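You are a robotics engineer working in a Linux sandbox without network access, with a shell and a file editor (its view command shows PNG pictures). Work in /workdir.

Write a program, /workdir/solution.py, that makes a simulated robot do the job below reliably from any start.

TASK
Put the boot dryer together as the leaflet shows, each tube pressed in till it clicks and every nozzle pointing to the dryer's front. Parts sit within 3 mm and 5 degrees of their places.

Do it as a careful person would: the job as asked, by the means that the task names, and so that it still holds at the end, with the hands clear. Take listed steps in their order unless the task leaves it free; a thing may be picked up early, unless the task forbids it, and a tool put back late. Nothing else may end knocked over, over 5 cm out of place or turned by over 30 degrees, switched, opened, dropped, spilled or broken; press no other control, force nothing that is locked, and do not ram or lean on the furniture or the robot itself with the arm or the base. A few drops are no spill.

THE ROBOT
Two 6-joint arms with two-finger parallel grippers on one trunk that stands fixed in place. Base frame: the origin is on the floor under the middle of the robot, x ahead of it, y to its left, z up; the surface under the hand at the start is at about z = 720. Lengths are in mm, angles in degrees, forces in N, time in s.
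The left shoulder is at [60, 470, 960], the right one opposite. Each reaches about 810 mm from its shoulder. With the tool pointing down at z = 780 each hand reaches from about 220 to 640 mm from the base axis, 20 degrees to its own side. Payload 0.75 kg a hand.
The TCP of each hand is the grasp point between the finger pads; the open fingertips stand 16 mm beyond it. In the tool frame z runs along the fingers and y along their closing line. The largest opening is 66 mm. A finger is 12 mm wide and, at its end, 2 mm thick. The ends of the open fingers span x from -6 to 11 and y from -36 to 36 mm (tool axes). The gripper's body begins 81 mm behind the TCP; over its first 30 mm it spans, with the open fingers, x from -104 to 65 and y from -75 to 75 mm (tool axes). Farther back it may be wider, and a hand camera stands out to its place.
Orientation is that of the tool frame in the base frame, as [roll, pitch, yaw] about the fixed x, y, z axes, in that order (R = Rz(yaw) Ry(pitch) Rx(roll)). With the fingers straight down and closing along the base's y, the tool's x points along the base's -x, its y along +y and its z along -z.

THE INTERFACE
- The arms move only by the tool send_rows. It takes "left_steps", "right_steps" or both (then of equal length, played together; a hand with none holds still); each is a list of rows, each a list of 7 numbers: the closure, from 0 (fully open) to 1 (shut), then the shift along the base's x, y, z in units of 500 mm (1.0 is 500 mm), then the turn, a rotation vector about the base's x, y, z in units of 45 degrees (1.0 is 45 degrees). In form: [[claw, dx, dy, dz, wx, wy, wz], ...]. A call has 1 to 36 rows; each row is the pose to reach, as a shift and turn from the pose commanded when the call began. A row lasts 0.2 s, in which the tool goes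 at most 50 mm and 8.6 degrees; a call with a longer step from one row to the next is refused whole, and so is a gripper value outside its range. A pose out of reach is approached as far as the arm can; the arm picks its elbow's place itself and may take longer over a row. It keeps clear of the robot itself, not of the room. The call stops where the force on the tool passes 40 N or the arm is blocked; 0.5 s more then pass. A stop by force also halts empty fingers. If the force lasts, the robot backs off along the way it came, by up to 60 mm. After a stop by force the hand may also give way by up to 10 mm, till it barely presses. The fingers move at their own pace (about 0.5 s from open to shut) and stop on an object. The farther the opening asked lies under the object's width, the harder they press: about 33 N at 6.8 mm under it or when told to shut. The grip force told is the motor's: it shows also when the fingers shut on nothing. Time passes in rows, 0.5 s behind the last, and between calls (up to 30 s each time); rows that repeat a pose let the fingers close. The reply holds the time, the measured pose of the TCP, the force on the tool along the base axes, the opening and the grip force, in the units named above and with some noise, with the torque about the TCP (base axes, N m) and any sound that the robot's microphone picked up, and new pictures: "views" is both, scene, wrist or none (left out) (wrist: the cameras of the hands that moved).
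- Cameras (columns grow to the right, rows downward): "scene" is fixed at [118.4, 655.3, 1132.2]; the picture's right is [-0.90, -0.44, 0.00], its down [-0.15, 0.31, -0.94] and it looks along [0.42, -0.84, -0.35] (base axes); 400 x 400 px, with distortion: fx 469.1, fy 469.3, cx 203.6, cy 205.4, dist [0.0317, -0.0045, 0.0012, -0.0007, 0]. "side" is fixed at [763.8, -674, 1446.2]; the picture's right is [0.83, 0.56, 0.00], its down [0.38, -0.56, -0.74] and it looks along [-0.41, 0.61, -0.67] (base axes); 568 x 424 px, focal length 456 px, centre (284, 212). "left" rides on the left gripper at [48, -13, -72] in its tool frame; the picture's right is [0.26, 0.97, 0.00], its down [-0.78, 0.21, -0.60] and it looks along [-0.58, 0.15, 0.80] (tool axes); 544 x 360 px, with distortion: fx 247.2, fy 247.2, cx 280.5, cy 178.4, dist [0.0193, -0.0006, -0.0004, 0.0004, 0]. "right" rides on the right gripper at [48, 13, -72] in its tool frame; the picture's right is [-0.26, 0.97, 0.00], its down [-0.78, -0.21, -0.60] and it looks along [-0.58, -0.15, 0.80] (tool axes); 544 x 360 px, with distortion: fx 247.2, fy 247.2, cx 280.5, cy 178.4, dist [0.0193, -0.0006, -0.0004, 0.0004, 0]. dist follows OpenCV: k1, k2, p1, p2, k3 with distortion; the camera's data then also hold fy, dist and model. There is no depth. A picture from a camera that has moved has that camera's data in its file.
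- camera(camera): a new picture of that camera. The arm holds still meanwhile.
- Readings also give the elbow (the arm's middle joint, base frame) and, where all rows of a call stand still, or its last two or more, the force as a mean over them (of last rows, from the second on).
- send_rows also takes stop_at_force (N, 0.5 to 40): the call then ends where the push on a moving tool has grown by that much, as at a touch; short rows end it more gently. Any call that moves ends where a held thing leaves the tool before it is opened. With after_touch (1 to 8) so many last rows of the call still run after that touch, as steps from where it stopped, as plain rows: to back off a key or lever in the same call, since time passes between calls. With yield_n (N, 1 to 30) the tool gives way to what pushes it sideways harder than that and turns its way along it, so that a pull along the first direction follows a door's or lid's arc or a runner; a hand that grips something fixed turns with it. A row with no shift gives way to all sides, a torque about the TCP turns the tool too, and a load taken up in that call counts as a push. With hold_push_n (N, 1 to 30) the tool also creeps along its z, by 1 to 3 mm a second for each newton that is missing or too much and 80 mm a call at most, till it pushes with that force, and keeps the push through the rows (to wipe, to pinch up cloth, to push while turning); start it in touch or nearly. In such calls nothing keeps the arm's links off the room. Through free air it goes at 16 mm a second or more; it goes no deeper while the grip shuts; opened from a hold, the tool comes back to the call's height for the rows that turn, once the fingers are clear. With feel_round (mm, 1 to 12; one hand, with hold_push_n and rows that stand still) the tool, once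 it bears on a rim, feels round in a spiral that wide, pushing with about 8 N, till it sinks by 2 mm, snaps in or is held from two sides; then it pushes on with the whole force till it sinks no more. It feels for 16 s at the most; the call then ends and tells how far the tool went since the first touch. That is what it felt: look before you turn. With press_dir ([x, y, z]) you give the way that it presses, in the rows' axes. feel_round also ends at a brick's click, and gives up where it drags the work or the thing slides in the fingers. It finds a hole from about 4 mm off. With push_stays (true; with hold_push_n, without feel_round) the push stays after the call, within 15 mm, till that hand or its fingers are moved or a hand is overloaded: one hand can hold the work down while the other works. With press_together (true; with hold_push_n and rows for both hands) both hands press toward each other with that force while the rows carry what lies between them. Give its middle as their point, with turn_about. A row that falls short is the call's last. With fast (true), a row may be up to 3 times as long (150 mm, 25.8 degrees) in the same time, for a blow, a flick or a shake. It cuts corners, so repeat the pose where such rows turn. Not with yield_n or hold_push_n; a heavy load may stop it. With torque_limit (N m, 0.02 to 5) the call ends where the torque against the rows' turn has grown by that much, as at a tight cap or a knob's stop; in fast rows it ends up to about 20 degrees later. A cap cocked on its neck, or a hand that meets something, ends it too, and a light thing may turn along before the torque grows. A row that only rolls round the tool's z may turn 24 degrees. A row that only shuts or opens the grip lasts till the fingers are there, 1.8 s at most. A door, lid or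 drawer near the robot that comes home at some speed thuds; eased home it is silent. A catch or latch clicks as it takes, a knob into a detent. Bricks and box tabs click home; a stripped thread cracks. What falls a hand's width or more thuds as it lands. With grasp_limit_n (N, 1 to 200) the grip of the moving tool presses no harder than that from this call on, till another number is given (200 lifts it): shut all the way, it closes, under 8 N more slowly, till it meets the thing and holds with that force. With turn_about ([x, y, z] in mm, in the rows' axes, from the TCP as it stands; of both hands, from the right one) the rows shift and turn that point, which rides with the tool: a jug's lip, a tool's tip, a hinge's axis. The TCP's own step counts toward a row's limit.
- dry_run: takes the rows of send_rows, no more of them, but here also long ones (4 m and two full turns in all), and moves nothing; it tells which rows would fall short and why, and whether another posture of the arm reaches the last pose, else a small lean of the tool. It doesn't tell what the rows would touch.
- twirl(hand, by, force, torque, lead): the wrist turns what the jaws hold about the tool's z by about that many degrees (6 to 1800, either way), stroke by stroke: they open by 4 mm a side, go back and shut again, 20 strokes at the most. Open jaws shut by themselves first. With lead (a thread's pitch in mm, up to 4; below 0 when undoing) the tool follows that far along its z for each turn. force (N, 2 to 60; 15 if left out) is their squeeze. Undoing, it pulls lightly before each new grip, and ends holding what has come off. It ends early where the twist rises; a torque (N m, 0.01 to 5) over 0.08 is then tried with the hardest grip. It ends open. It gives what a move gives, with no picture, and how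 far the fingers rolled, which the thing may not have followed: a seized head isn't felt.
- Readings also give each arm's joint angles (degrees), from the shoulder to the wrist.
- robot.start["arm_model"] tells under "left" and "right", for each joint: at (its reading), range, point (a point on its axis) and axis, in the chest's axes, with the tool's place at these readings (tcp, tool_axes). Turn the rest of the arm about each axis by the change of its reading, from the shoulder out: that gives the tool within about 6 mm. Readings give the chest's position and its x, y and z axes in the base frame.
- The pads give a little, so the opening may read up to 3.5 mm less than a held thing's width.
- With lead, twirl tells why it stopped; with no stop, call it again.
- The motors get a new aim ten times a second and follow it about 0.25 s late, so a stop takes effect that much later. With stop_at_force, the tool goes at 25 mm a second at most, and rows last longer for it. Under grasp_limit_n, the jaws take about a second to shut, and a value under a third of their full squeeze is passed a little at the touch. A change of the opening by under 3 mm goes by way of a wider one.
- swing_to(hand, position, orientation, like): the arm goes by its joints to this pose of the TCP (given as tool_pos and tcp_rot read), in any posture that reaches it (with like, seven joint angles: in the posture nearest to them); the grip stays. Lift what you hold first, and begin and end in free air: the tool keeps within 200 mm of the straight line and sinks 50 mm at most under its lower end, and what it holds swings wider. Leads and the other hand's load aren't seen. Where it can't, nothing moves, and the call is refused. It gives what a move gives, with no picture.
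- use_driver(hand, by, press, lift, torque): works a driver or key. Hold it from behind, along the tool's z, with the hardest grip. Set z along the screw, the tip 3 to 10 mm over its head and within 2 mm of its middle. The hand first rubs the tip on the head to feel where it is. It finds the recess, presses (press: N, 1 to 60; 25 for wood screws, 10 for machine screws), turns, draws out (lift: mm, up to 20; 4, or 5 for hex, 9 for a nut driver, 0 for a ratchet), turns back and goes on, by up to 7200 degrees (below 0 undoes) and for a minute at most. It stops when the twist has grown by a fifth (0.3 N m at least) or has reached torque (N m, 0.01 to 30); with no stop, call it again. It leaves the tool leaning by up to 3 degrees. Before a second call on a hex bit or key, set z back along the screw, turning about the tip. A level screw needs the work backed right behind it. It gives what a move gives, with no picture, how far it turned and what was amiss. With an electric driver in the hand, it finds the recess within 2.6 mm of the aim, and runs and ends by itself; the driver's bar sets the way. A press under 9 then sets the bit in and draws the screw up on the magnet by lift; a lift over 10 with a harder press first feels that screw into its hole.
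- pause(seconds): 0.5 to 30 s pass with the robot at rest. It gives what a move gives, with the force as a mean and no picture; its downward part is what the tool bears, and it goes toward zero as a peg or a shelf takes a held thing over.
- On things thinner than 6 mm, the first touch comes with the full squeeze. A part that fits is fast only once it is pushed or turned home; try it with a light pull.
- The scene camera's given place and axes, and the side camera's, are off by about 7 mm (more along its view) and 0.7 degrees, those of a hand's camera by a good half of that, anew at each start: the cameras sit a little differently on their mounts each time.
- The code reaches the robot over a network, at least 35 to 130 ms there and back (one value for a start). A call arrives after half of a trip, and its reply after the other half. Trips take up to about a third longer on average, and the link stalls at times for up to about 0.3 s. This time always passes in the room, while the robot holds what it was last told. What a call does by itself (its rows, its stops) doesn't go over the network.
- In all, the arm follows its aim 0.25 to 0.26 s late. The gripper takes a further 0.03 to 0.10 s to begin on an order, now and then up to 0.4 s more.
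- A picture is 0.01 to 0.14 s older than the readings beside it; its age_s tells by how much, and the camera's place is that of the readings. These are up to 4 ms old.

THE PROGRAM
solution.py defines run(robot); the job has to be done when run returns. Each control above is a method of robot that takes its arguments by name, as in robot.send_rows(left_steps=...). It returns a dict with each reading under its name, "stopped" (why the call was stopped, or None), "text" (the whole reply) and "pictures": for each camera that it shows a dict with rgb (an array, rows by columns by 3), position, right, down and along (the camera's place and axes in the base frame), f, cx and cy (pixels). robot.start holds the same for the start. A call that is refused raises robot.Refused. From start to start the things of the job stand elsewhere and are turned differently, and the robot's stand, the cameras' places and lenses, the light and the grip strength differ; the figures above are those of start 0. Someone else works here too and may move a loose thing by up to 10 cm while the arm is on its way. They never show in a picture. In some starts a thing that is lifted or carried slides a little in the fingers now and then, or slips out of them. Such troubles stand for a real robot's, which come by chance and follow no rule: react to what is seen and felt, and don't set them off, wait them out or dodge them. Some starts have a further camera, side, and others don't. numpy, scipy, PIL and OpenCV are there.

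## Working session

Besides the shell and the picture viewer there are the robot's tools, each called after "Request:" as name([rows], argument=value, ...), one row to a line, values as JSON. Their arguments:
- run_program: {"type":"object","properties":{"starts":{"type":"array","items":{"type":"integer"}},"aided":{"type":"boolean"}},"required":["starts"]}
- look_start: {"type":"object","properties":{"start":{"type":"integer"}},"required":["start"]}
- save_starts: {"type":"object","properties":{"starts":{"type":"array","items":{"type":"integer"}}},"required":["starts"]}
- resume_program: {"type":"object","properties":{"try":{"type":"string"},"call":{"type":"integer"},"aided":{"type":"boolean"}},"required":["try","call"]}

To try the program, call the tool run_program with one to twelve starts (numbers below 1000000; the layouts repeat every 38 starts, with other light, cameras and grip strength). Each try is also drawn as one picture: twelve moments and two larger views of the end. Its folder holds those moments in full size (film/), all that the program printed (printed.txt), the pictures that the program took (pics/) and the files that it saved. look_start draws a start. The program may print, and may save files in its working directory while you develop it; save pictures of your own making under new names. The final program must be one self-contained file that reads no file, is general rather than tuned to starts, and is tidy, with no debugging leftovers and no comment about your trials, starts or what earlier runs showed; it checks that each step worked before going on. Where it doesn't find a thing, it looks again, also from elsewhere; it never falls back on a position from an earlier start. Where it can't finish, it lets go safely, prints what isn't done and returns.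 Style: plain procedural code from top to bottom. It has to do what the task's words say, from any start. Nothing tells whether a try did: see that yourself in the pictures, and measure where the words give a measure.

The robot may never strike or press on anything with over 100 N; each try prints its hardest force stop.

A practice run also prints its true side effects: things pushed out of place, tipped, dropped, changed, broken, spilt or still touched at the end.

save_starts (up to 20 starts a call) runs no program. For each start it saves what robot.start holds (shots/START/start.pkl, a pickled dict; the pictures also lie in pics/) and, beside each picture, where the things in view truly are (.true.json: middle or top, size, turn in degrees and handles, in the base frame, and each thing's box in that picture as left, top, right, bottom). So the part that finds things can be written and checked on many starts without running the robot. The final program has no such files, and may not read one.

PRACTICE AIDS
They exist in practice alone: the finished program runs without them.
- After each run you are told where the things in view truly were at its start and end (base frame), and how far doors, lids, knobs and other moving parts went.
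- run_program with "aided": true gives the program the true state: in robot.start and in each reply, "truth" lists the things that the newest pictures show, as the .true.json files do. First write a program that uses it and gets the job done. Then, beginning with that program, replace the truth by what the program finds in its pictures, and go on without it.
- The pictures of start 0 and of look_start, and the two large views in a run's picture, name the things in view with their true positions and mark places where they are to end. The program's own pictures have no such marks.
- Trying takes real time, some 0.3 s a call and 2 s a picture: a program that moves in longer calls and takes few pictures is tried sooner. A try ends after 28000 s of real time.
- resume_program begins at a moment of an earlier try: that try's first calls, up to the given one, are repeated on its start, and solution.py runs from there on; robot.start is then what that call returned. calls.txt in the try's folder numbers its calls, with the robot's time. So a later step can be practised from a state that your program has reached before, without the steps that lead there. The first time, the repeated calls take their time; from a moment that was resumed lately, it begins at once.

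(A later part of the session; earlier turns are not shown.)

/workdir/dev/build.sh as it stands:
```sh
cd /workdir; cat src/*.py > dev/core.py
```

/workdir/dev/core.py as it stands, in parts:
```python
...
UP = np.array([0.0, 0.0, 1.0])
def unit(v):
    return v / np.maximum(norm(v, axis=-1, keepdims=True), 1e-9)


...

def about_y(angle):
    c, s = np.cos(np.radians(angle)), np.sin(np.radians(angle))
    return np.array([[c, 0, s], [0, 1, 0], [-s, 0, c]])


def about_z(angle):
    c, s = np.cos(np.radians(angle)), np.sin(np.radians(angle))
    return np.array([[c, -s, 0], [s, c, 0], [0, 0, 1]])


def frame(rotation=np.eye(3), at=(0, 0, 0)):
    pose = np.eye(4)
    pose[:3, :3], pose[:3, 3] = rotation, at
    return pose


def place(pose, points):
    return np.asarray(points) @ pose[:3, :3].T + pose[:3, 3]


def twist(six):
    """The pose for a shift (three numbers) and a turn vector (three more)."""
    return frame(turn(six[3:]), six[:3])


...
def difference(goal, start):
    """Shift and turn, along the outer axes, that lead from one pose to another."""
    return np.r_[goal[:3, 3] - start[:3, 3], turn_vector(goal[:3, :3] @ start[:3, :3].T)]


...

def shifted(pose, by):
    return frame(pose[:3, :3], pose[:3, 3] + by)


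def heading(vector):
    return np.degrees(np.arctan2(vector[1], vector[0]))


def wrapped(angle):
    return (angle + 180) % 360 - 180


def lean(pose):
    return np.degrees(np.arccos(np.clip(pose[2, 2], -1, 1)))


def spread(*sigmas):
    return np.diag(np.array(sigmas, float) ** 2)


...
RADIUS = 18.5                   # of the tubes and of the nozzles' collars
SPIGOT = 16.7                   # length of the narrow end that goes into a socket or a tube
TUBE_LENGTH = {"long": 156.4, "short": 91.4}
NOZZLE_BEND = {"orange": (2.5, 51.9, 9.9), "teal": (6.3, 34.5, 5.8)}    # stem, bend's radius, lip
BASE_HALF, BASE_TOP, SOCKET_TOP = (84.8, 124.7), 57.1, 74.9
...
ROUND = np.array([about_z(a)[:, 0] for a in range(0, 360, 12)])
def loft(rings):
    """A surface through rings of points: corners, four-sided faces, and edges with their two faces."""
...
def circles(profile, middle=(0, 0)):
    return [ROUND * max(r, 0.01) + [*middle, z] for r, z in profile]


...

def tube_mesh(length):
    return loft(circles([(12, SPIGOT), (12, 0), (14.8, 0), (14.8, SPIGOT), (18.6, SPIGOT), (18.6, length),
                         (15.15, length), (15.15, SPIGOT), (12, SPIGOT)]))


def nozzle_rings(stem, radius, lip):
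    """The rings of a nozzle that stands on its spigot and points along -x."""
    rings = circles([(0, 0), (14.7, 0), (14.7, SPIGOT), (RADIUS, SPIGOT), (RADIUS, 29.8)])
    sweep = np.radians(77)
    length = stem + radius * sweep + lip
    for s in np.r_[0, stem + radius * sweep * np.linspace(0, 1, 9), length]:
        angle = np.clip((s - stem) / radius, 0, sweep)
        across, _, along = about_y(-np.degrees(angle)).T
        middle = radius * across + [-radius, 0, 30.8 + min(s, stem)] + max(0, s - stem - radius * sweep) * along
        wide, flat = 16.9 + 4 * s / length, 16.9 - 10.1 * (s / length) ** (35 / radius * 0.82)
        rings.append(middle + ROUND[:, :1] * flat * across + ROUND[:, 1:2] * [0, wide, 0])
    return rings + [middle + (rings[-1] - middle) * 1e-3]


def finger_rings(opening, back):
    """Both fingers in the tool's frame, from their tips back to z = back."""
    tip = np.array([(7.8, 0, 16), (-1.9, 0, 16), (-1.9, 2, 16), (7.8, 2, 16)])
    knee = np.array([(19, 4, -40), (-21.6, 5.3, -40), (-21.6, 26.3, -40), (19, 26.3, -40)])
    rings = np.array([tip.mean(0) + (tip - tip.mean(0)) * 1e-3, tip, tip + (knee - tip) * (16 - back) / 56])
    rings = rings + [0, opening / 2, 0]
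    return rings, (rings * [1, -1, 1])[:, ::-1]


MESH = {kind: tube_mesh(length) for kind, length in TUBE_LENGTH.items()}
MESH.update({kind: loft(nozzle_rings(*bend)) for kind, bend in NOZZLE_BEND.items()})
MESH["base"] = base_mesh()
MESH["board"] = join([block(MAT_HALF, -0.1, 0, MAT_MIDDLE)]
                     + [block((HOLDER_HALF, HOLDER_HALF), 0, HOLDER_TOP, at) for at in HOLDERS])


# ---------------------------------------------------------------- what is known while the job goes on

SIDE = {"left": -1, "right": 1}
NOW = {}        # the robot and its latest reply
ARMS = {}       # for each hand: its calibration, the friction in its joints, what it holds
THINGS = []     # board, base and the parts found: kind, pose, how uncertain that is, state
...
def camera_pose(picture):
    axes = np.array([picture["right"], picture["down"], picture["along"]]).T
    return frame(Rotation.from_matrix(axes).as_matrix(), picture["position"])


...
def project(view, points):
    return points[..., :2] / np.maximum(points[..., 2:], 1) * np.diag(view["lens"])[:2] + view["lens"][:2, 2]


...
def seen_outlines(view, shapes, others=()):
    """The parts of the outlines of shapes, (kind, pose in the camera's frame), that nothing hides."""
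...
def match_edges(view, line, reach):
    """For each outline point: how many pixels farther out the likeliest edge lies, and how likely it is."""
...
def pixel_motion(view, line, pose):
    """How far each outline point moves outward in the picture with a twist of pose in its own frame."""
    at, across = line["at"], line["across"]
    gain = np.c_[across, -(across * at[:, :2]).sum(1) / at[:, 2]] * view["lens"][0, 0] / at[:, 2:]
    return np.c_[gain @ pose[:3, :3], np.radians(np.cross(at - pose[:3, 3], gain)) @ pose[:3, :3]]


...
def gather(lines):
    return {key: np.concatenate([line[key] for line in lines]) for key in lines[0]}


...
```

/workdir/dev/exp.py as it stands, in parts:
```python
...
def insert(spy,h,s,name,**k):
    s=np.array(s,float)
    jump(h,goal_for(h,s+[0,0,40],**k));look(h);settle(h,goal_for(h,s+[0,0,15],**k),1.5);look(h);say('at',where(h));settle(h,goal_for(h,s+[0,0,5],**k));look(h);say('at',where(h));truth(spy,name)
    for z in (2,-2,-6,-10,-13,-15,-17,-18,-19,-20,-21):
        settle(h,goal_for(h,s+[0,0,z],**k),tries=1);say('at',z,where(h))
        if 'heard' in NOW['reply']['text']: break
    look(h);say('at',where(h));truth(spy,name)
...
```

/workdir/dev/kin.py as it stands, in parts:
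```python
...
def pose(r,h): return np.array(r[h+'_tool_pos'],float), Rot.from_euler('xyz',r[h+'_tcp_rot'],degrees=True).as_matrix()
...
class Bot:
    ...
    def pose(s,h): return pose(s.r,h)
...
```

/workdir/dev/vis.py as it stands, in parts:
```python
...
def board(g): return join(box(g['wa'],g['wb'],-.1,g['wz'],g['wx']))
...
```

View /workdir/v/o.jpg

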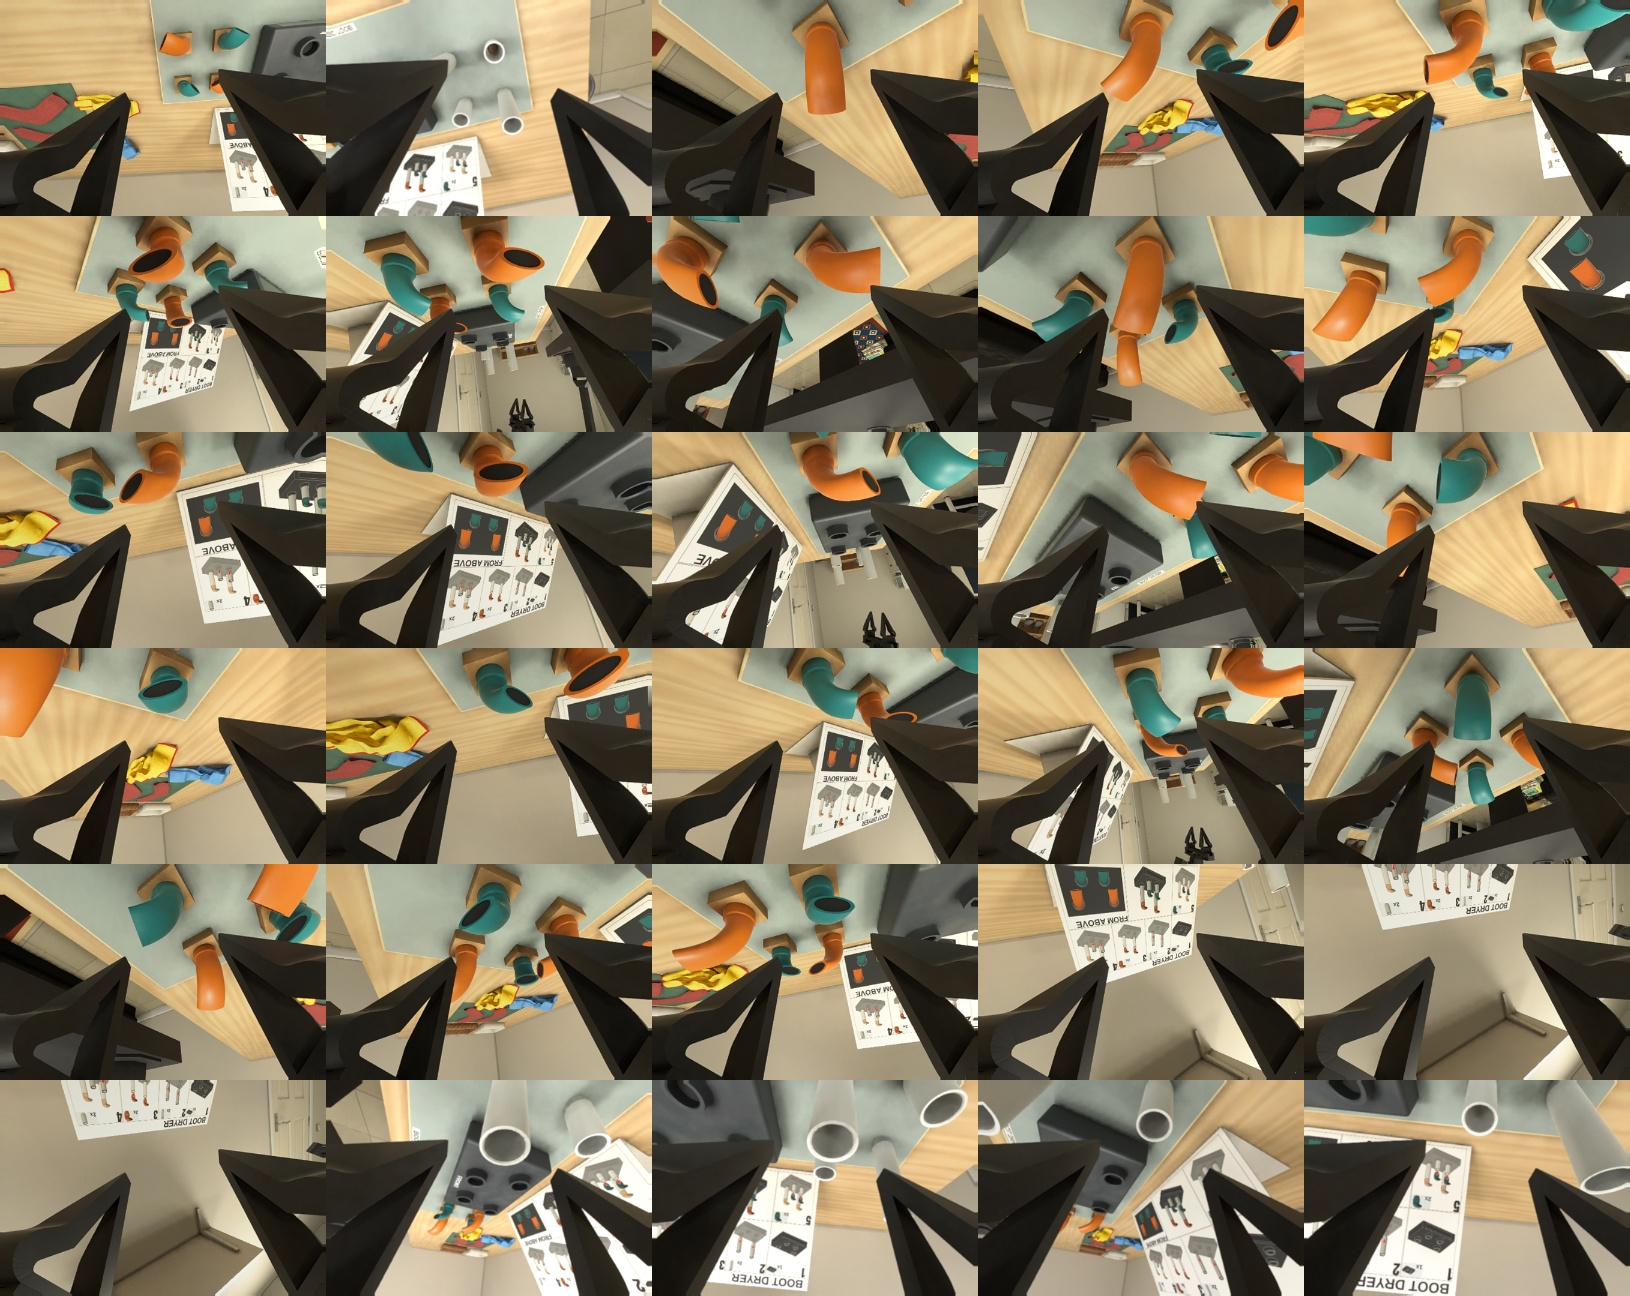

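```bash
cd /workdir; grep -a 'send_' runs/011_start15/dbg.txt | cut -c1-420 | tail -22
```

```text
  #27 send_ r 81.2 17 [520.2, -244.4, 868.8] F [2.5, 0.2, 3.6] w 66.0 0.1 q [  13.   36.   82. -141.  -66.   82.]  
  #29 send_ r 89.5 35 [740.6, -278.0, 1015.0] F [-14.7, -6.4, -1.0] w 66.0 0.1 q [ 22.  42.  56. -49.  31. -41.]  
  #30 send_ r 94.3 21 [527.3, -196.6, 877.7] F [3.3, 1.4, 3.8] w 66.0 0.1 q [  27.   46.   53.    8.   85. -120.]  
  #32 send_ r 102.5 35 [530.2, -253.7, 926.2] F [19.6, 9.6, 1.3] w 66.0 0.2 q [26. 42. 52. -3. 94. 44.]  
  #33 send_ r 107.1 20 [525.0, -294.2, 866.8] F [2.1, 0.8, 4.1] w 66.0 0.0 q [ 25.  39.  69. -10.  79. 139.]  
  #35 send_ r 112.3 21 [506.0, -273.1, 866.6] F [1.3, 1.4, 3.8] w 66.0 0.1 q [ 34.  30.  88. -29.  61. 100.]  
  #37 send_ r 117.2 19 [471.2, -293.6, 869.4] F [1.7, 1.8, 2.0] w 66.0 0.0 q [ 30.  13. 121. -49.  20.  73.]  
  #39 send_ r 123.0 24 [488.1, -332.5, 867.8] F [2.2, -0.2, 4.1] w 66.0 0.0 q [   7.   16.  116. -130.  -33.  100.]  
  #41 send_ r 127.5 17 [515.9, -349.7, 862.1] F [0.9, -0.8, 3.8] w 66.0 0.1 q [   1.   33.   87. -142.  -70.   71.]  
  #43 send_ r 135.7 35 [716.1, -407.8, 987.4] F [-9.0, -2.8, -0.2] w 66.0 0.0 q [ 12.  34.  70. -43.  32. -63.]  
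  #44 send_ r 139.9 18 [532.2, -303.0, 870.2] F [2.5, 0.7, 4.2] w 66.0 0.1 q [  17.   39.   69.    7.   78. -132.]  
  #46 send_ r 148.3 35 [457.0, -219.2, 924.2] F [10.4, 5.4, -2.7] w 66.0 0.0 q [33. 32. 70. -2. 87. 51.]  
  #47 send_ r 152.9 20 [410.0, -188.2, 866.4] F [1.3, 2.0, 3.6] w 66.0 0.1 q [ 42.  31.  83.  -7.  75. 156.]  
  #49 send_ r 158.2 21 [389.1, -168.4, 862.4] F [1.1, 1.5, 4.6] w 66.0 0.0 q [ 53.  28.  92. -27.  66. 118.]  
  #51 send_ r 163.2 19 [357.9, -189.3, 869.9] F [1.2, 1.3, 4.4] w 66.0 0.1 q [ 56.  11. 123. -52.  36.  99.]  
  #53 send_ r 167.4 24 [414.5, -160.4, 979.7] F [6.6, 7.1, -2.8] w 66.0 0.1 q [  42.    0.  125. -114.    1.  125.]  ["right hand out of reach, approached as far as the arm can: row 15 (row 15: the arm can't take that pose from this posture; short by 4.0 mm and 2.0 degrees)"]
  #55 send_ r 172.3 35 [447.0, -162.7, 1066.0] F [-7.5, -3.6, -0.8] w 66.0 0.0 q [  38.   -5.  118. -130.   -1.  132.]  ["right hand out of reach, approached as far as the arm can: row 18 (row 18: the arm can't take that pose from this posture; short by 7.0 mm and 2.0 degrees)"]
  #57 send_ r 173.5 35 [452.9, -164.1, 1067.7] F [-7.1, -5.0, -0.1] w 66.0 0.0 q [  38.   -4.  117. -132.   -1.  132.]  ['right hand out of reach, approached as far as the arm can: row 1 (row 1: joint 4, 6 at its end (1 is at the shoulder); short by 3.0 mm and 2.0 degrees)']
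  #59 send_ l 178.9 22 [406.9, 246.9, 927.1] F [2.0, -0.3, 4.0] w 65.9 0.0 q [ 24.   8. 108.  22.  55. -64.]  
  #61 send_ l 184.7 23 [402.8, 239.1, 926.4] F [0.5, -0.1, 3.5] w 65.9 0.0 q [ 38.   6. 111. -12.  48.  38.]  
  #63 send_ l 190.4 23 [520.5, 263.9, 913.7] F [0.7, -1.2, 4.3] w 65.9 0.1 q [ 16.  28.  81.  22.  66. -68.]  
  #65 send_ l 196.1 23 [500.7, 242.8, 917.0] F [1.1, -0.6, 3.3] w 65.9 0.0 q [30. 20. 92. -9. 51. 27.]  
```

```bash
cd /workdir; cat > dev/geo3.py <<'E'
import sys;sys.path.insert(0,'/workdir/dev')
import core as S
from core import *
import pickle,json
L=pickle.load(open('/workdir/runs/011_start15/env.pkl','rb'));L=L[:23]+L[26:]
for l in L:
    level=cv2.GaussianBlur(np.log(l['rgb'].astype(np.float32)+20),(0,0),.7);l['slopes']=[cv2.Scharr(level,-1,1,0)/32,cv2.Scharr(level,-1,0,1)/32]
g=dict(z0=2.7,cr=18.5,ct=29.8,nr=16.9,mw=.8,mf=.8,mz=.3,hr=17,tc=16.3,tr=18.6,tL=156.4,tS=91.4,tz=0,
 o_s=2.5,o_R=51.9,o_A=77,o_l=9.9,o_w=20.9,o_f=6.8,o_pw=1,o_pf=.55,t_s=6.3,t_R=34.5,t_A=77,t_l=5.8,t_w=20.9,t_f=6.8,t_pw=1,t_pf=.8)
def noz(g,p):
    stem,radius,A,lip,W,F,pw,pf=[g[p+k] for k in('s','R','A','l','w','f','pw','pf')]
    rings=circles([(0,0),(14.7,0),(14.7,SPIGOT),(g['cr'],SPIGOT),(g['cr'],g['ct'])]);sweep=np.radians(A);length=stem+radius*sweep+lip
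    for s in np.r_[0,stem+radius*sweep*np.linspace(0,1,9),length]:
        angle=np.clip((s-stem)/radius,0,sweep);across,_,along=about_y(-np.degrees(angle)).T
        middle=radius*across+[-radius,0,g['ct']+1+min(s,stem)]+max(0,s-stem-radius*sweep)*along
        u=max(s,0)/length;wide,flat=g['nr']+(W-g['nr'])*u**pw,g['nr']+(F-g['nr'])*u**pf
        rings.append(middle+ROUND[:,:1]*flat*across+ROUND[:,1:2]*[0,wide,0])
    m=middle+ROUND[:,:1]*flat*g['mf']*across+ROUND[:,1:2]*[0,wide*g['mw'],0]
    rings+=[m+along*(g['mz']-.05),m+along*g['mz'],middle+(m-middle)*1e-3+along*g['mz']]
    return loft(np.array(rings)+[0,0,g['z0']])
def meshes(g):
    M=dict(orange=noz(g,'o_'),teal=noz(g,'t_'))
    for k,n in(('long','tL'),('short','tS')):
        M[k]=loft(circles([(12,SPIGOT),(12,0),(14.8,0),(14.8,SPIGOT),(g['tr'],SPIGOT),(g['tr'],g[n]),(g['tc'],g[n]),(15.15,g[n]-1.3),(15.15,SPIGOT),(12,SPIGOT)]))
    return M
TH=[('board',0,0,0),('base',0,0,0),('long',-60,215,0),('long',55,320,0),('short',55,215,0),('short',-60,320,0),('orange',55,-215,35),('orange',-60,-320,60),('teal',55,-320,-50),('teal',-60,-215,-25)]
TH=[(k,frame(about_z(a),(x,y,0))) for k,x,y,a in TH]
old=S.outline
def outline2(view,mesh,pose,gap=3.):
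    l=old(view,mesh,pose,gap);n=len(l['at']);l['dP']=np.zeros((n,3,len(g)))
    if 'dV' in mesh and n:
        P=place(inv(pose),l['at']);e=mesh['edges'];a,b=mesh['points'][e[:,0]],mesh['points'][e[:,1]];d=b-a
        t=np.clip(((P[:,None]-a)*d).sum(-1)/((d*d).sum(-1)+1e-12),0,1);k=norm(a+t[...,None]*d-P[:,None],axis=-1).argmin(1);t=t[np.arange(n),k][:,None,None]
        l['dP']=pose[:3,:3]@(mesh['dV'][e[k,0]]*(1-t)+mesh['dV'][e[k,1]]*t)
    return l
S.outline=outline2
keys=list(g)
for sig in (3,3,2.5,2,2,1.5,1.5,1,1,1,1,1):
    M=meshes(g);dM=[meshes({**g,k:g[k]+.001}) for k in keys]
    for n in M: M[n]['dV']=np.stack([(d[n]['points']-M[n]['points'])/.001 for d in dM],-1)
    MESH.update(M);H=np.diag([300 if k in('mw','mf') or '_p' in k else 3 for k in keys]).astype(float);b=np.zeros(len(keys));keep=[];qs=[]
    for v in L:
        ls=seen_outlines(v,[(k,v['camera']@T) for k,T in TH]);c=gather(ls);d,w=match_edges(v,c,sig);J=pixel_motion(v,c,np.eye(4));Jg=np.einsum('pi,pik->pk',J[:,:3],c['dP'])
        Hc=inv(J.T@(J*w[:,None])+inv(spread(.5,.5,.5,.15,.15,.15))*3);Hcg=J.T@(Jg*w[:,None]);bc=J.T@(w*d)
        H+=Jg.T@(Jg*w[:,None])-Hcg.T@Hc@Hcg;b+=Jg.T@(w*d)-Hcg.T@Hc@bc;keep.append((Hc,Hcg,bc));qs.append(w[np.abs(Jg).sum(1)>0].mean());v['lines']=c
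    x=np.linalg.solve(H,b)
    for k,a in zip(keys,x): g[k]+=a
    for v,(Hc,Hcg,bc) in zip(L,keep): v['camera']=twist(Hc@(bc-Hcg@x))@v['camera']
    print(sig,np.mean(qs).round(3))
print({k:round(float(a),2) for k,a in g.items()})
ims=[]
for i in (4,5,10,12,15,24):
    v=L[i];s=3;im=cv2.resize(v['rgb'][:,:,::-1],None,fx=s,fy=s,interpolation=cv2.INTER_CUBIC)
    for p in project(v,v['lines']['at']): cv2.circle(im,tuple(int(x) for x in np.round((p+.5)*s-.5)),1,(255,0,255),-1)
    ims.append(im[:520,420:1220])
cv2.imwrite('/workdir/v/o.jpg',np.vstack([np.hstack(ims[i:i+2]) for i in(0,2,4)]),[1,92])
E
time python dev/geo3.py
```

```text
3 0.892
3 0.909
2.5 0.897
2 0.875
2 0.875
1.5 0.84
1.5 0.835
1 0.767
1 0.769
1 0.772
1 0.772
1 0.771
{'z0': 2.53, 'cr': 18.36, 'ct': 30.32, 'nr': 16.31, 'mw': 0.78, 'mf': 1.02, 'mz': 0.06, 'hr': 17.0, 'tc': 15.06, 'tr': 18.61, 'tL': 156.42, 'tS': 91.05, 'tz': 0.0, 'o_s': -0.02, 'o_R': 55.68, 'o_A': 75.94, 'o_l': 8.39, 'o_w': 20.96, 'o_f': 5.78, 'o_pw': 0.64, 'o_pf': 1.03, 't_s': 6.08, 't_R': 34.82, 't_A': 75.92, 't_l': 6.13, 't_w': 21.02, 't_f': 6.34, 't_pw': 0.74, 't_pf': 0.97}
real	1m41.941s
user	1m39.772s
sys	0m5.943s
```

View /workdir/v/o.jpg

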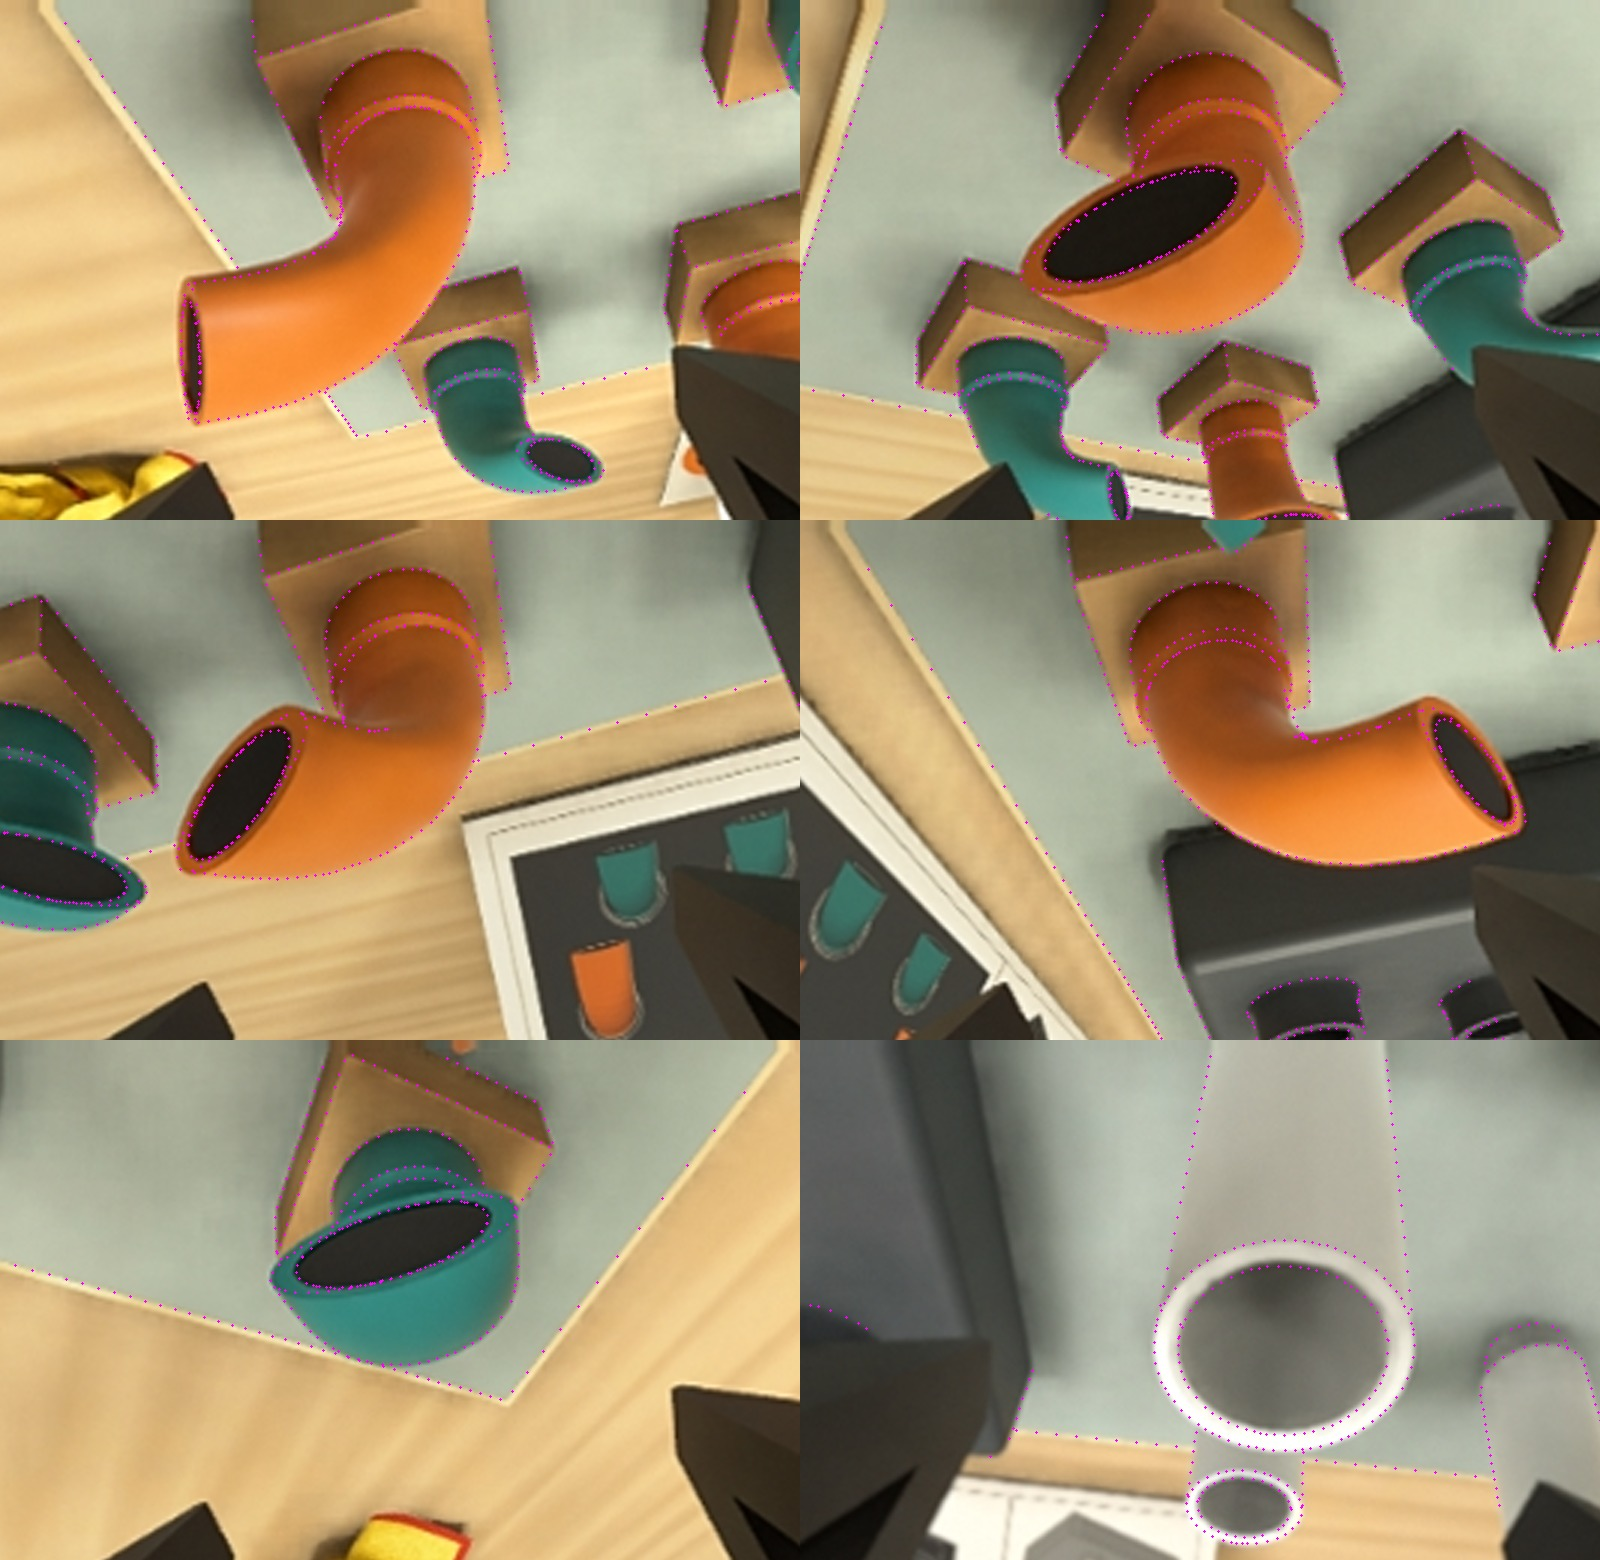

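```bash
cd /workdir; python - <<'E'
s=open('dev/geo3.py').read()
a=s.index("g=dict(");b=s.index("def noz")
s=s[:a]+"""g=dict(z0=2.5,cr=18.4,ct=30.2,nr=16.4,mw=.78,mz=.1,tr=18.6,tL=156.4,tS=91.2,cz=1.0,
 o_s=1,o_R=54,o_A=76,o_l=9,o_w=21,o_f=7.8,o_pw=.7,o_pf=1,t_s=6,t_R=34.8,t_A=76,t_l=6.1,t_w=21,t_f=7.8,t_pw=.7,t_pf=1)
"""+s[b:]
s=s.replace("g['mf']","g['mw']").replace("(g['tc'],g[n]),(15.15,g[n]-1.3)","(16.6,g[n]),(15.8,g[n]-.35*g['cz']),(15.15,g[n]-g['cz'])").replace("(3,3,2.5,2,2,1.5,1.5,1,1,1,1,1)","(1.2,1.2,1,1,1,.8,.8,.8,.8)")
open('dev/geo3.py','w').write(s)
E
time python dev/geo3.py
```

```text
1.2 0.779
1.2 0.823
1 0.799
1 0.806
1 0.805
0.8 0.768
0.8 0.765
0.8 0.769
0.8 0.765
{'z0': 2.56, 'cr': 18.41, 'ct': 30.33, 'nr': 16.47, 'mw': 0.76, 'mz': -0.05, 'tr': 18.64, 'tL': 156.7, 'tS': 91.71, 'cz': 1.27, 'o_s': 0.21, 'o_R': 54.23, 'o_A': 74.54, 'o_l': 10.7, 'o_w': 20.93, 'o_f': 7.86, 'o_pw': 0.67, 'o_pf': 0.72, 't_s': 5.72, 't_R': 34.74, 't_A': 75.52, 't_l': 6.12, 't_w': 20.85, 't_f': 8.04, 't_pw': 0.73, 't_pf': 0.71}
real	1m18.621s
user	1m19.235s
sys	0m4.006s
```

View /workdir/v/o.jpg

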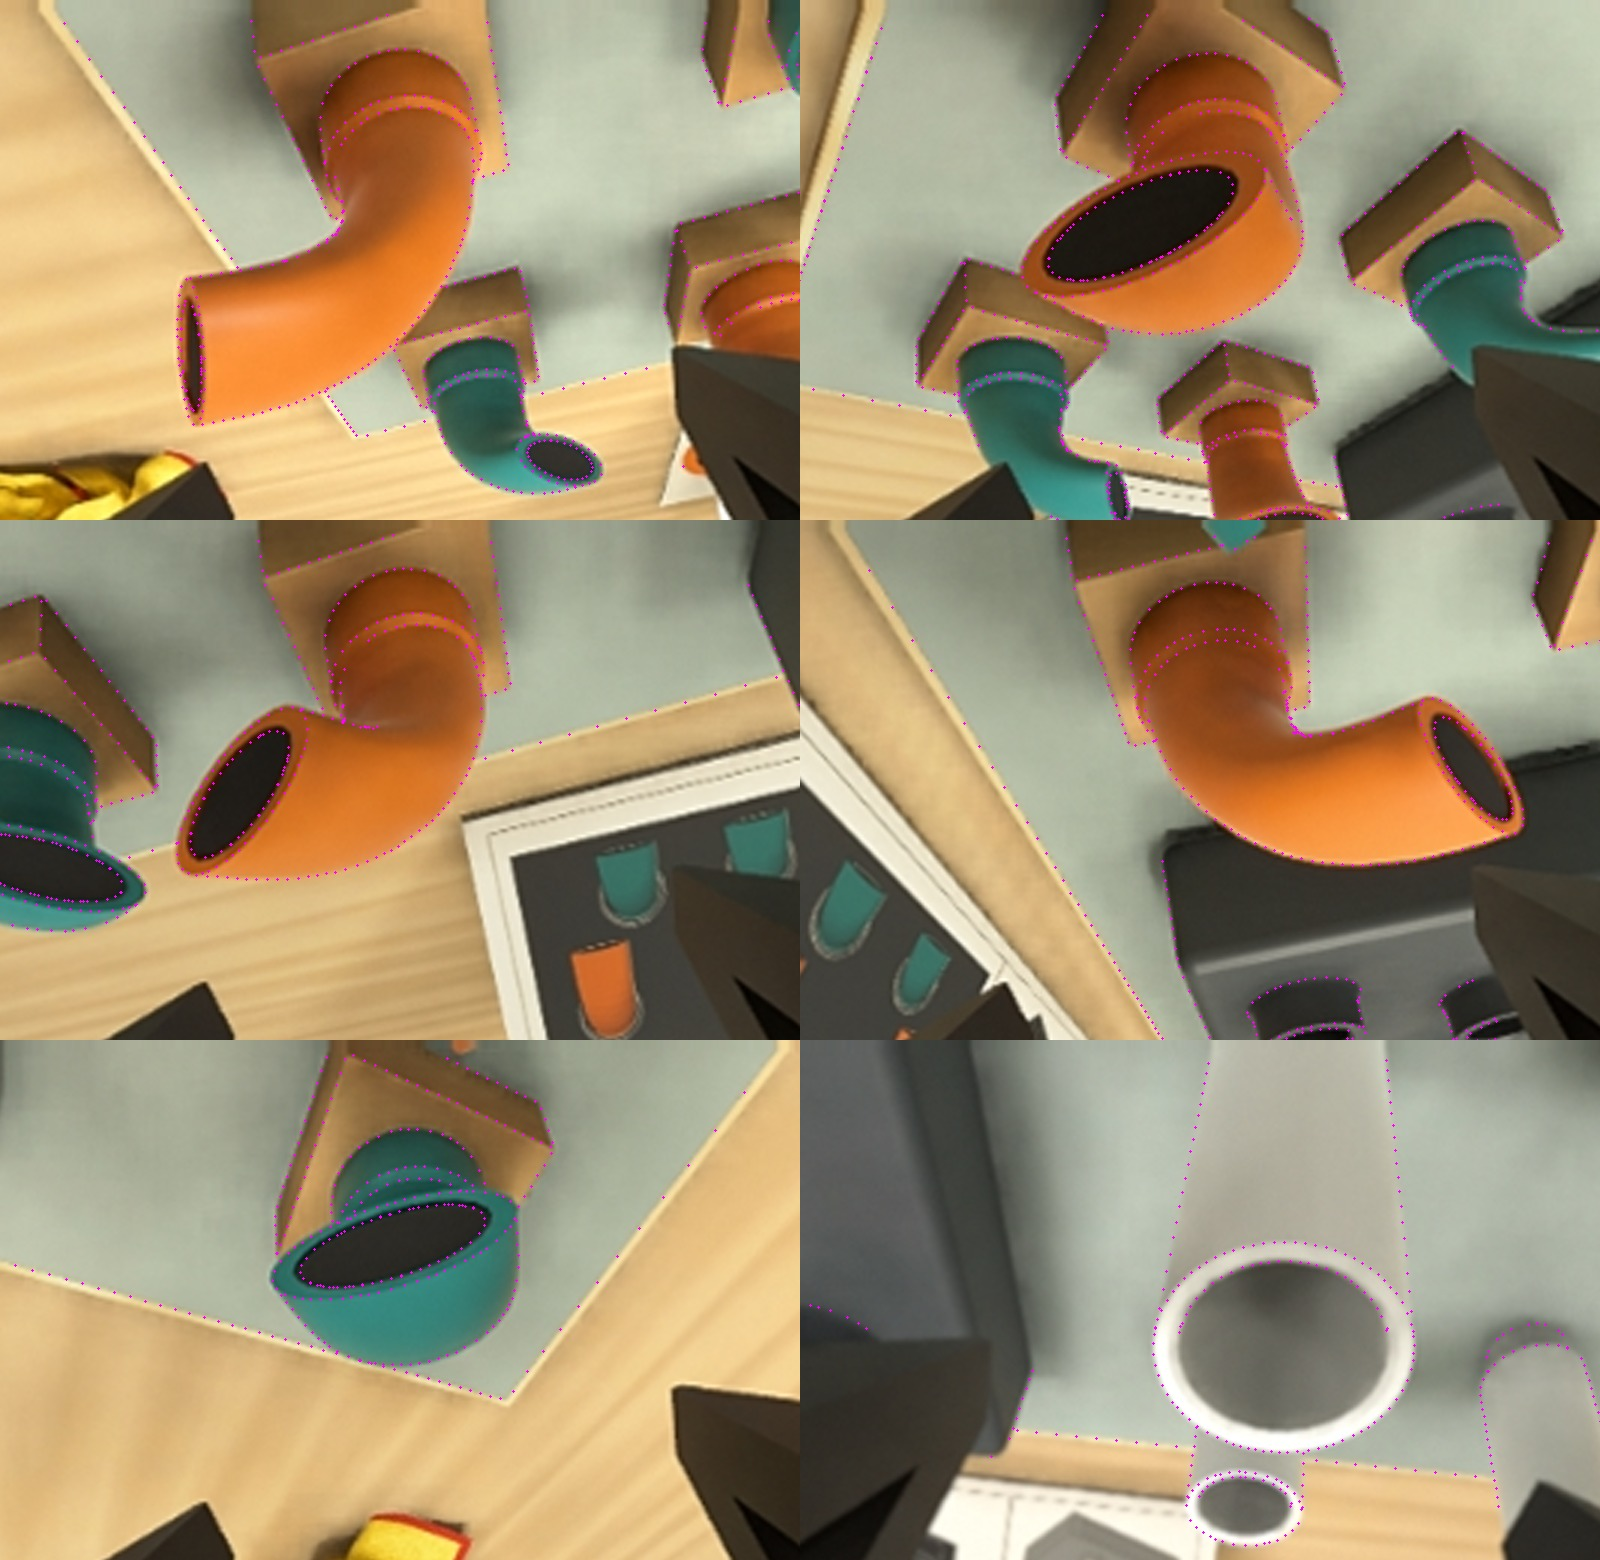

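```bash
cd /workdir; cp -r src src_v0; python - <<'E'
p='src/a_geometry.py';s=open(p).read()
def cut(s,a,b,new):
    i=s.index(a);j=s.index(b,i) if b else len(s);return s[:i]+new+s[j:]
s=cut(s,'def about_y(angle):','def twist(six):','''def about(axis, angle):
    cross, angle = np.cross(np.eye(3), axis), np.radians(angle)[..., None, None]
    return np.eye(3) + np.sin(angle) * cross + (1 - np.cos(angle)) * cross @ cross


def about_y(angle):
    return about((0, 1, 0), angle)


def about_z(angle):
    return about(UP, angle)


def frame(rotation=np.eye(3), at=(0, 0, 0)):
    pose = np.zeros(np.broadcast_shapes(rotation.shape[:-2], np.shape(at)[:-1]) + (4, 4))
    pose[..., :3, :3], pose[..., :3, 3], pose[..., 3, 3] = rotation, at, 1
    return pose


def place(pose, points):
    return np.asarray(points) @ pose[..., :3, :3].swapaxes(-1, -2) + (pose[:, None, :3, 3] if pose.ndim > 2 else pose[:3, 3])


''')
s=cut(s,'def shifted(pose, by):','def wrapped(angle):','''def shifted(pose, by):
    return frame(pose[..., :3, :3], pose[..., :3, 3] + by)


def backed(tool, by):
    return tool @ frame(at=(0, 0, -by))


def heading(vector):
    return np.degrees(np.arctan2(vector[..., 1], vector[..., 0]))


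''')
s=s.replace("np.clip(pose[2, 2], -1, 1)","np.clip(pose[..., 2, 2], -1, 1)")
s=s.replace('''TUBE_LENGTH = {"long": 156.4, "short": 91.4}''','''TUBE_LENGTH = {"long": 156.6, "short": 91.6}''')
s=s.replace('(2.5, 51.9, 9.9), "teal": (6.3, 34.5, 5.8)}','(0.2, 54.2, 10.7), "teal": (5.7, 34.7, 6.1)}')
s=cut(s,'def tube_mesh(length):','def finger_rings','''def tube_mesh(length):
    return loft(circles([(12, SPIGOT), (12, 0), (14.8, 0), (14.8, SPIGOT), (18.6, SPIGOT), (18.6, length), (16.6, length),
                         (15.8, length - 0.35), (15.15, length - 1), (15.15, SPIGOT), (12, SPIGOT)]))


def round_sections(profile):
    """Cross sections, each as its middle and its two half axes, for pairs of radius and height."""
    return [[(0, 0, z), (r, 0, 0), (0, r, 0)] for r, z in profile]


def tube_sections(length):
    return np.array(round_sections([(14.8, 3)] + [(RADIUS, z) for z in np.linspace(SPIGOT, length, int(length / 13))]))


def nozzle_sections(stem, radius, lip):
    """The cross sections of a nozzle that stands on its spigot and points along -x."""
    sections = round_sections([(14.7, 3), (RADIUS, 23)])
    sweep = np.radians(75)
    length = stem + radius * sweep + lip
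    for s in np.r_[0, stem + radius * sweep * np.linspace(0, 1, 9), length]:
        angle = np.clip((s - stem) / radius, 0, sweep)
        across, _, along = about_y(-np.degrees(angle)).T
        middle = radius * across + [-radius, 0, 31.3 + min(s, stem)] + max(0, s - stem - radius * sweep) * along
        flare = (s / length) ** 0.7
        sections.append([middle, (16.5 - 8.5 * flare) * across, (0, 16.5 + 4.4 * flare, 0)])
    return np.array(sections)


def ring(section, scale=1.0):
    return section[0] + scale * ROUND[:, :2] @ section[1:]


def nozzle_mesh(sections):
    step = 0.05 * unit(np.cross(*sections[-1, 1:]))
    mouth = [ring(sections[-1], 0.765), ring(sections[-1], 0.765) + step, ring(sections[-1], 0.001) + step]
    return loft(circles([(0, 0), (14.7, 0), (14.7, SPIGOT), (18.4, SPIGOT), (18.4, 30.3)])
                + [ring(section) for section in sections[2:]] + mouth)


''')
s=s.replace('''MESH = {kind: tube_mesh(length) for kind, length in TUBE_LENGTH.items()}
MESH.update({kind: loft(nozzle_rings(*bend)) for kind, bend in NOZZLE_BEND.items()})''','''SECTIONS = {kind: tube_sections(length) for kind, length in TUBE_LENGTH.items()}
SECTIONS.update({kind: nozzle_sections(*bend) for kind, bend in NOZZLE_BEND.items()})
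MESH = {kind: tube_mesh(length) for kind, length in TUBE_LENGTH.items()}
MESH.update({kind: nozzle_mesh(SECTIONS[kind]) for kind in NOZZLE_BEND})''')
open(p,'w').write(s)
E
cat > src/b_arms.py <<'E'

# ---------------------------------------------------------------- what is known while the job goes on

SIDE = {"left": -1, "right": 1}
NOW = {}        # the robot, its latest reply, where it stands by the board, the pictures that still hold
ARMS = {}       # for each hand: its calibration, the friction in its joints, what it holds
THINGS = []     # board, base and the parts found: kind, pose, how uncertain that is, state

# ---------------------------------------------------------------- the arms' geometry

UPPER_ARM, FOREARM, HAND, ELBOW_OFFSET = 305.9, 300.0, 200.0, 11.31
JOINT_LOW = np.array([-170, -70, 20, -169, 8, -170])        # the wrist keeps off its straight posture
JOINT_HIGH = np.array([170, 67, 160, 169, 121, 170])


def shoulder(hand):
    return np.array([60.0, -470.0 * SIDE[hand], 960.0])


def chain(hand, q):
    """The frames of shoulder, forearm, wrist and tool in the robot's frame, at these joint angles."""
    s, q = SIDE[hand], np.moveaxis(q, -1, 0)
    swivel = frame(about_z(s * q[0]), shoulder(hand))
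    forearm = swivel @ frame(about_y(q[1] + ELBOW_OFFSET)) @ frame(about_y(q[2] - ELBOW_OFFSET), UPPER_ARM * UP)
    wrist = forearm @ frame(about_z(s * q[3]), FOREARM * UP)
    return swivel, forearm, wrist, wrist @ frame(about_y(q[4])) @ frame(about_z(s * q[5]), HAND * UP)


def jacobian(hand, q):
    swivel, forearm, wrist, tool = (pose[:3] for pose in chain(hand, q))
    s = SIDE[hand]
    axes = np.array([s * UP, swivel[:, 1], swivel[:, 1], s * wrist[:, 2], wrist[:, 1], s * tool[:, 2]])
    places = np.array([swivel, swivel, forearm, wrist, wrist, wrist])[..., 3]
    return np.vstack([np.radians(np.cross(axes, tool[:, 3] - places)).T, axes.T])


def dead_band(hand, q):
    """How far friction lets each joint trail its aim; at the shoulder that grows with the reach."""
    reach = norm(chain(hand, q)[3][:2, 3] - shoulder(hand)[:2])
    return np.array([0.11, 0.27 + reach / 1250, 0.2, 0.04, 0.08, 0.0])


def posture(hand, tool):
    """The joint angles for a tool pose in the robot's frame; beyond its reach the elbow is straight."""
    s = SIDE[hand]
    wrist = tool[..., :3, 3] - HAND * tool[..., :3, 2] - shoulder(hand)
    far = norm(wrist, axis=-1)
    slope, upper, lower = np.degrees(np.arccos(np.clip(
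        [wrist[..., 2] / far, (UPPER_ARM ** 2 + far ** 2 - FOREARM ** 2) / (2 * UPPER_ARM * far),
         (FOREARM ** 2 + far ** 2 - UPPER_ARM ** 2) / (2 * FOREARM * far)], -1, 1)))
    m = about_y(-slope - lower) @ about_z(-heading(wrist)) @ tool[..., :3, :3]
    return np.stack([s * heading(wrist), slope - upper - ELBOW_OFFSET, lower + upper + ELBOW_OFFSET,
                     s * heading(m[..., 2]), lean(m), s * heading(m[..., 2, :2] * [-1, 1])], -1)


def joint_room(q):
    """How many degrees the joint nearest to a limit has left."""
    return np.minimum(q - JOINT_LOW, JOINT_HIGH - q).min(-1)


def read_tool(hand):
    rotation = Rotation.from_euler("xyz", NOW["reply"][hand + "_tcp_rot"], degrees=True).as_matrix()
    return frame(rotation, NOW["reply"][hand + "_tool_pos"])


def read_joints(hand):
    return posture(hand, read_tool(hand))


def read_opening(hand):
    return NOW["reply"][hand + "_grip_width"]


def arm_foot(hand):
    """The robot's frame over the board, as this arm's calibration has it."""
    return NOW["stand"] @ frame(at=shoulder(hand)) @ twist(ARMS[hand]["error"][6:12]) @ frame(at=-shoulder(hand))


def true_tool(hand, q=None):
    """Where the tool truly is over the board, at these joint readings or at the present ones.

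    The calibration has 18 numbers: the joints' offsets, a twist of the shoulder, a twist of the tool.
    """
    error = ARMS[hand]["error"]
    return arm_foot(hand) @ chain(hand, (read_joints(hand) if q is None else q) + error[:6])[3] @ twist(error[12:])


def true_posture(hand, tool):
    """The joint readings at which the tool truly has this pose over the board."""
    error = ARMS[hand]["error"]
    return posture(hand, inv(arm_foot(hand)) @ tool @ inv(twist(error[12:]))) - error[:6]


def set_up_arm(hand):
    ARMS[hand] = dict(
        error=np.zeros(18), slack=np.zeros(6), claw=0.0, holds=None,
        doubt=spread(0.8, 0.8, 0.8, 2.5, 2.5, 2.5, 8, 8, 3, 0.3, 0.3, 0.8, 0.7, 0.7, 0.7, 0.25, 0.25, 0.25),
        mount=inv(camera_pose(NOW["reply"]["pictures"][hand])) @ read_tool(hand))
E
python - <<'E'
# does the ideal chain reproduce the read joint angles and tool?
import pickle,numpy as np,os
os.system('sh dev/build.sh')
import sys;sys.path.insert(0,'dev')
from core import *
L=pickle.load(open('runs/005_start4/log.pkl','rb'));D=[]
for l in L:
    r=l['r']
    if 'left_tool_pos' not in r: continue
    NOW['reply']=r
    for h in SIDE:
        q=np.delete(r[h+'_joint angles'],2)
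        if q[4]>12: D.append(np.r_[read_joints(h)-q,difference(chain(h,read_joints(h))[3],read_tool(h))])
D=np.array(D);print(D.mean(0).round(2),D.std(0).round(2),np.abs(D).max(0).round(2),sep='\n')
E
```

```text
[ 0.01 -0.12  0.09  0.   -0.02  0.03 -0.    0.    0.    0.    0.    0.  ]
[0.03 0.04 0.06 0.07 0.05 0.09 0.   0.   0.   0.   0.   0.  ]
[0.09 0.22 0.28 0.23 0.19 0.31 0.   0.   0.   0.   0.   0.  ]
```

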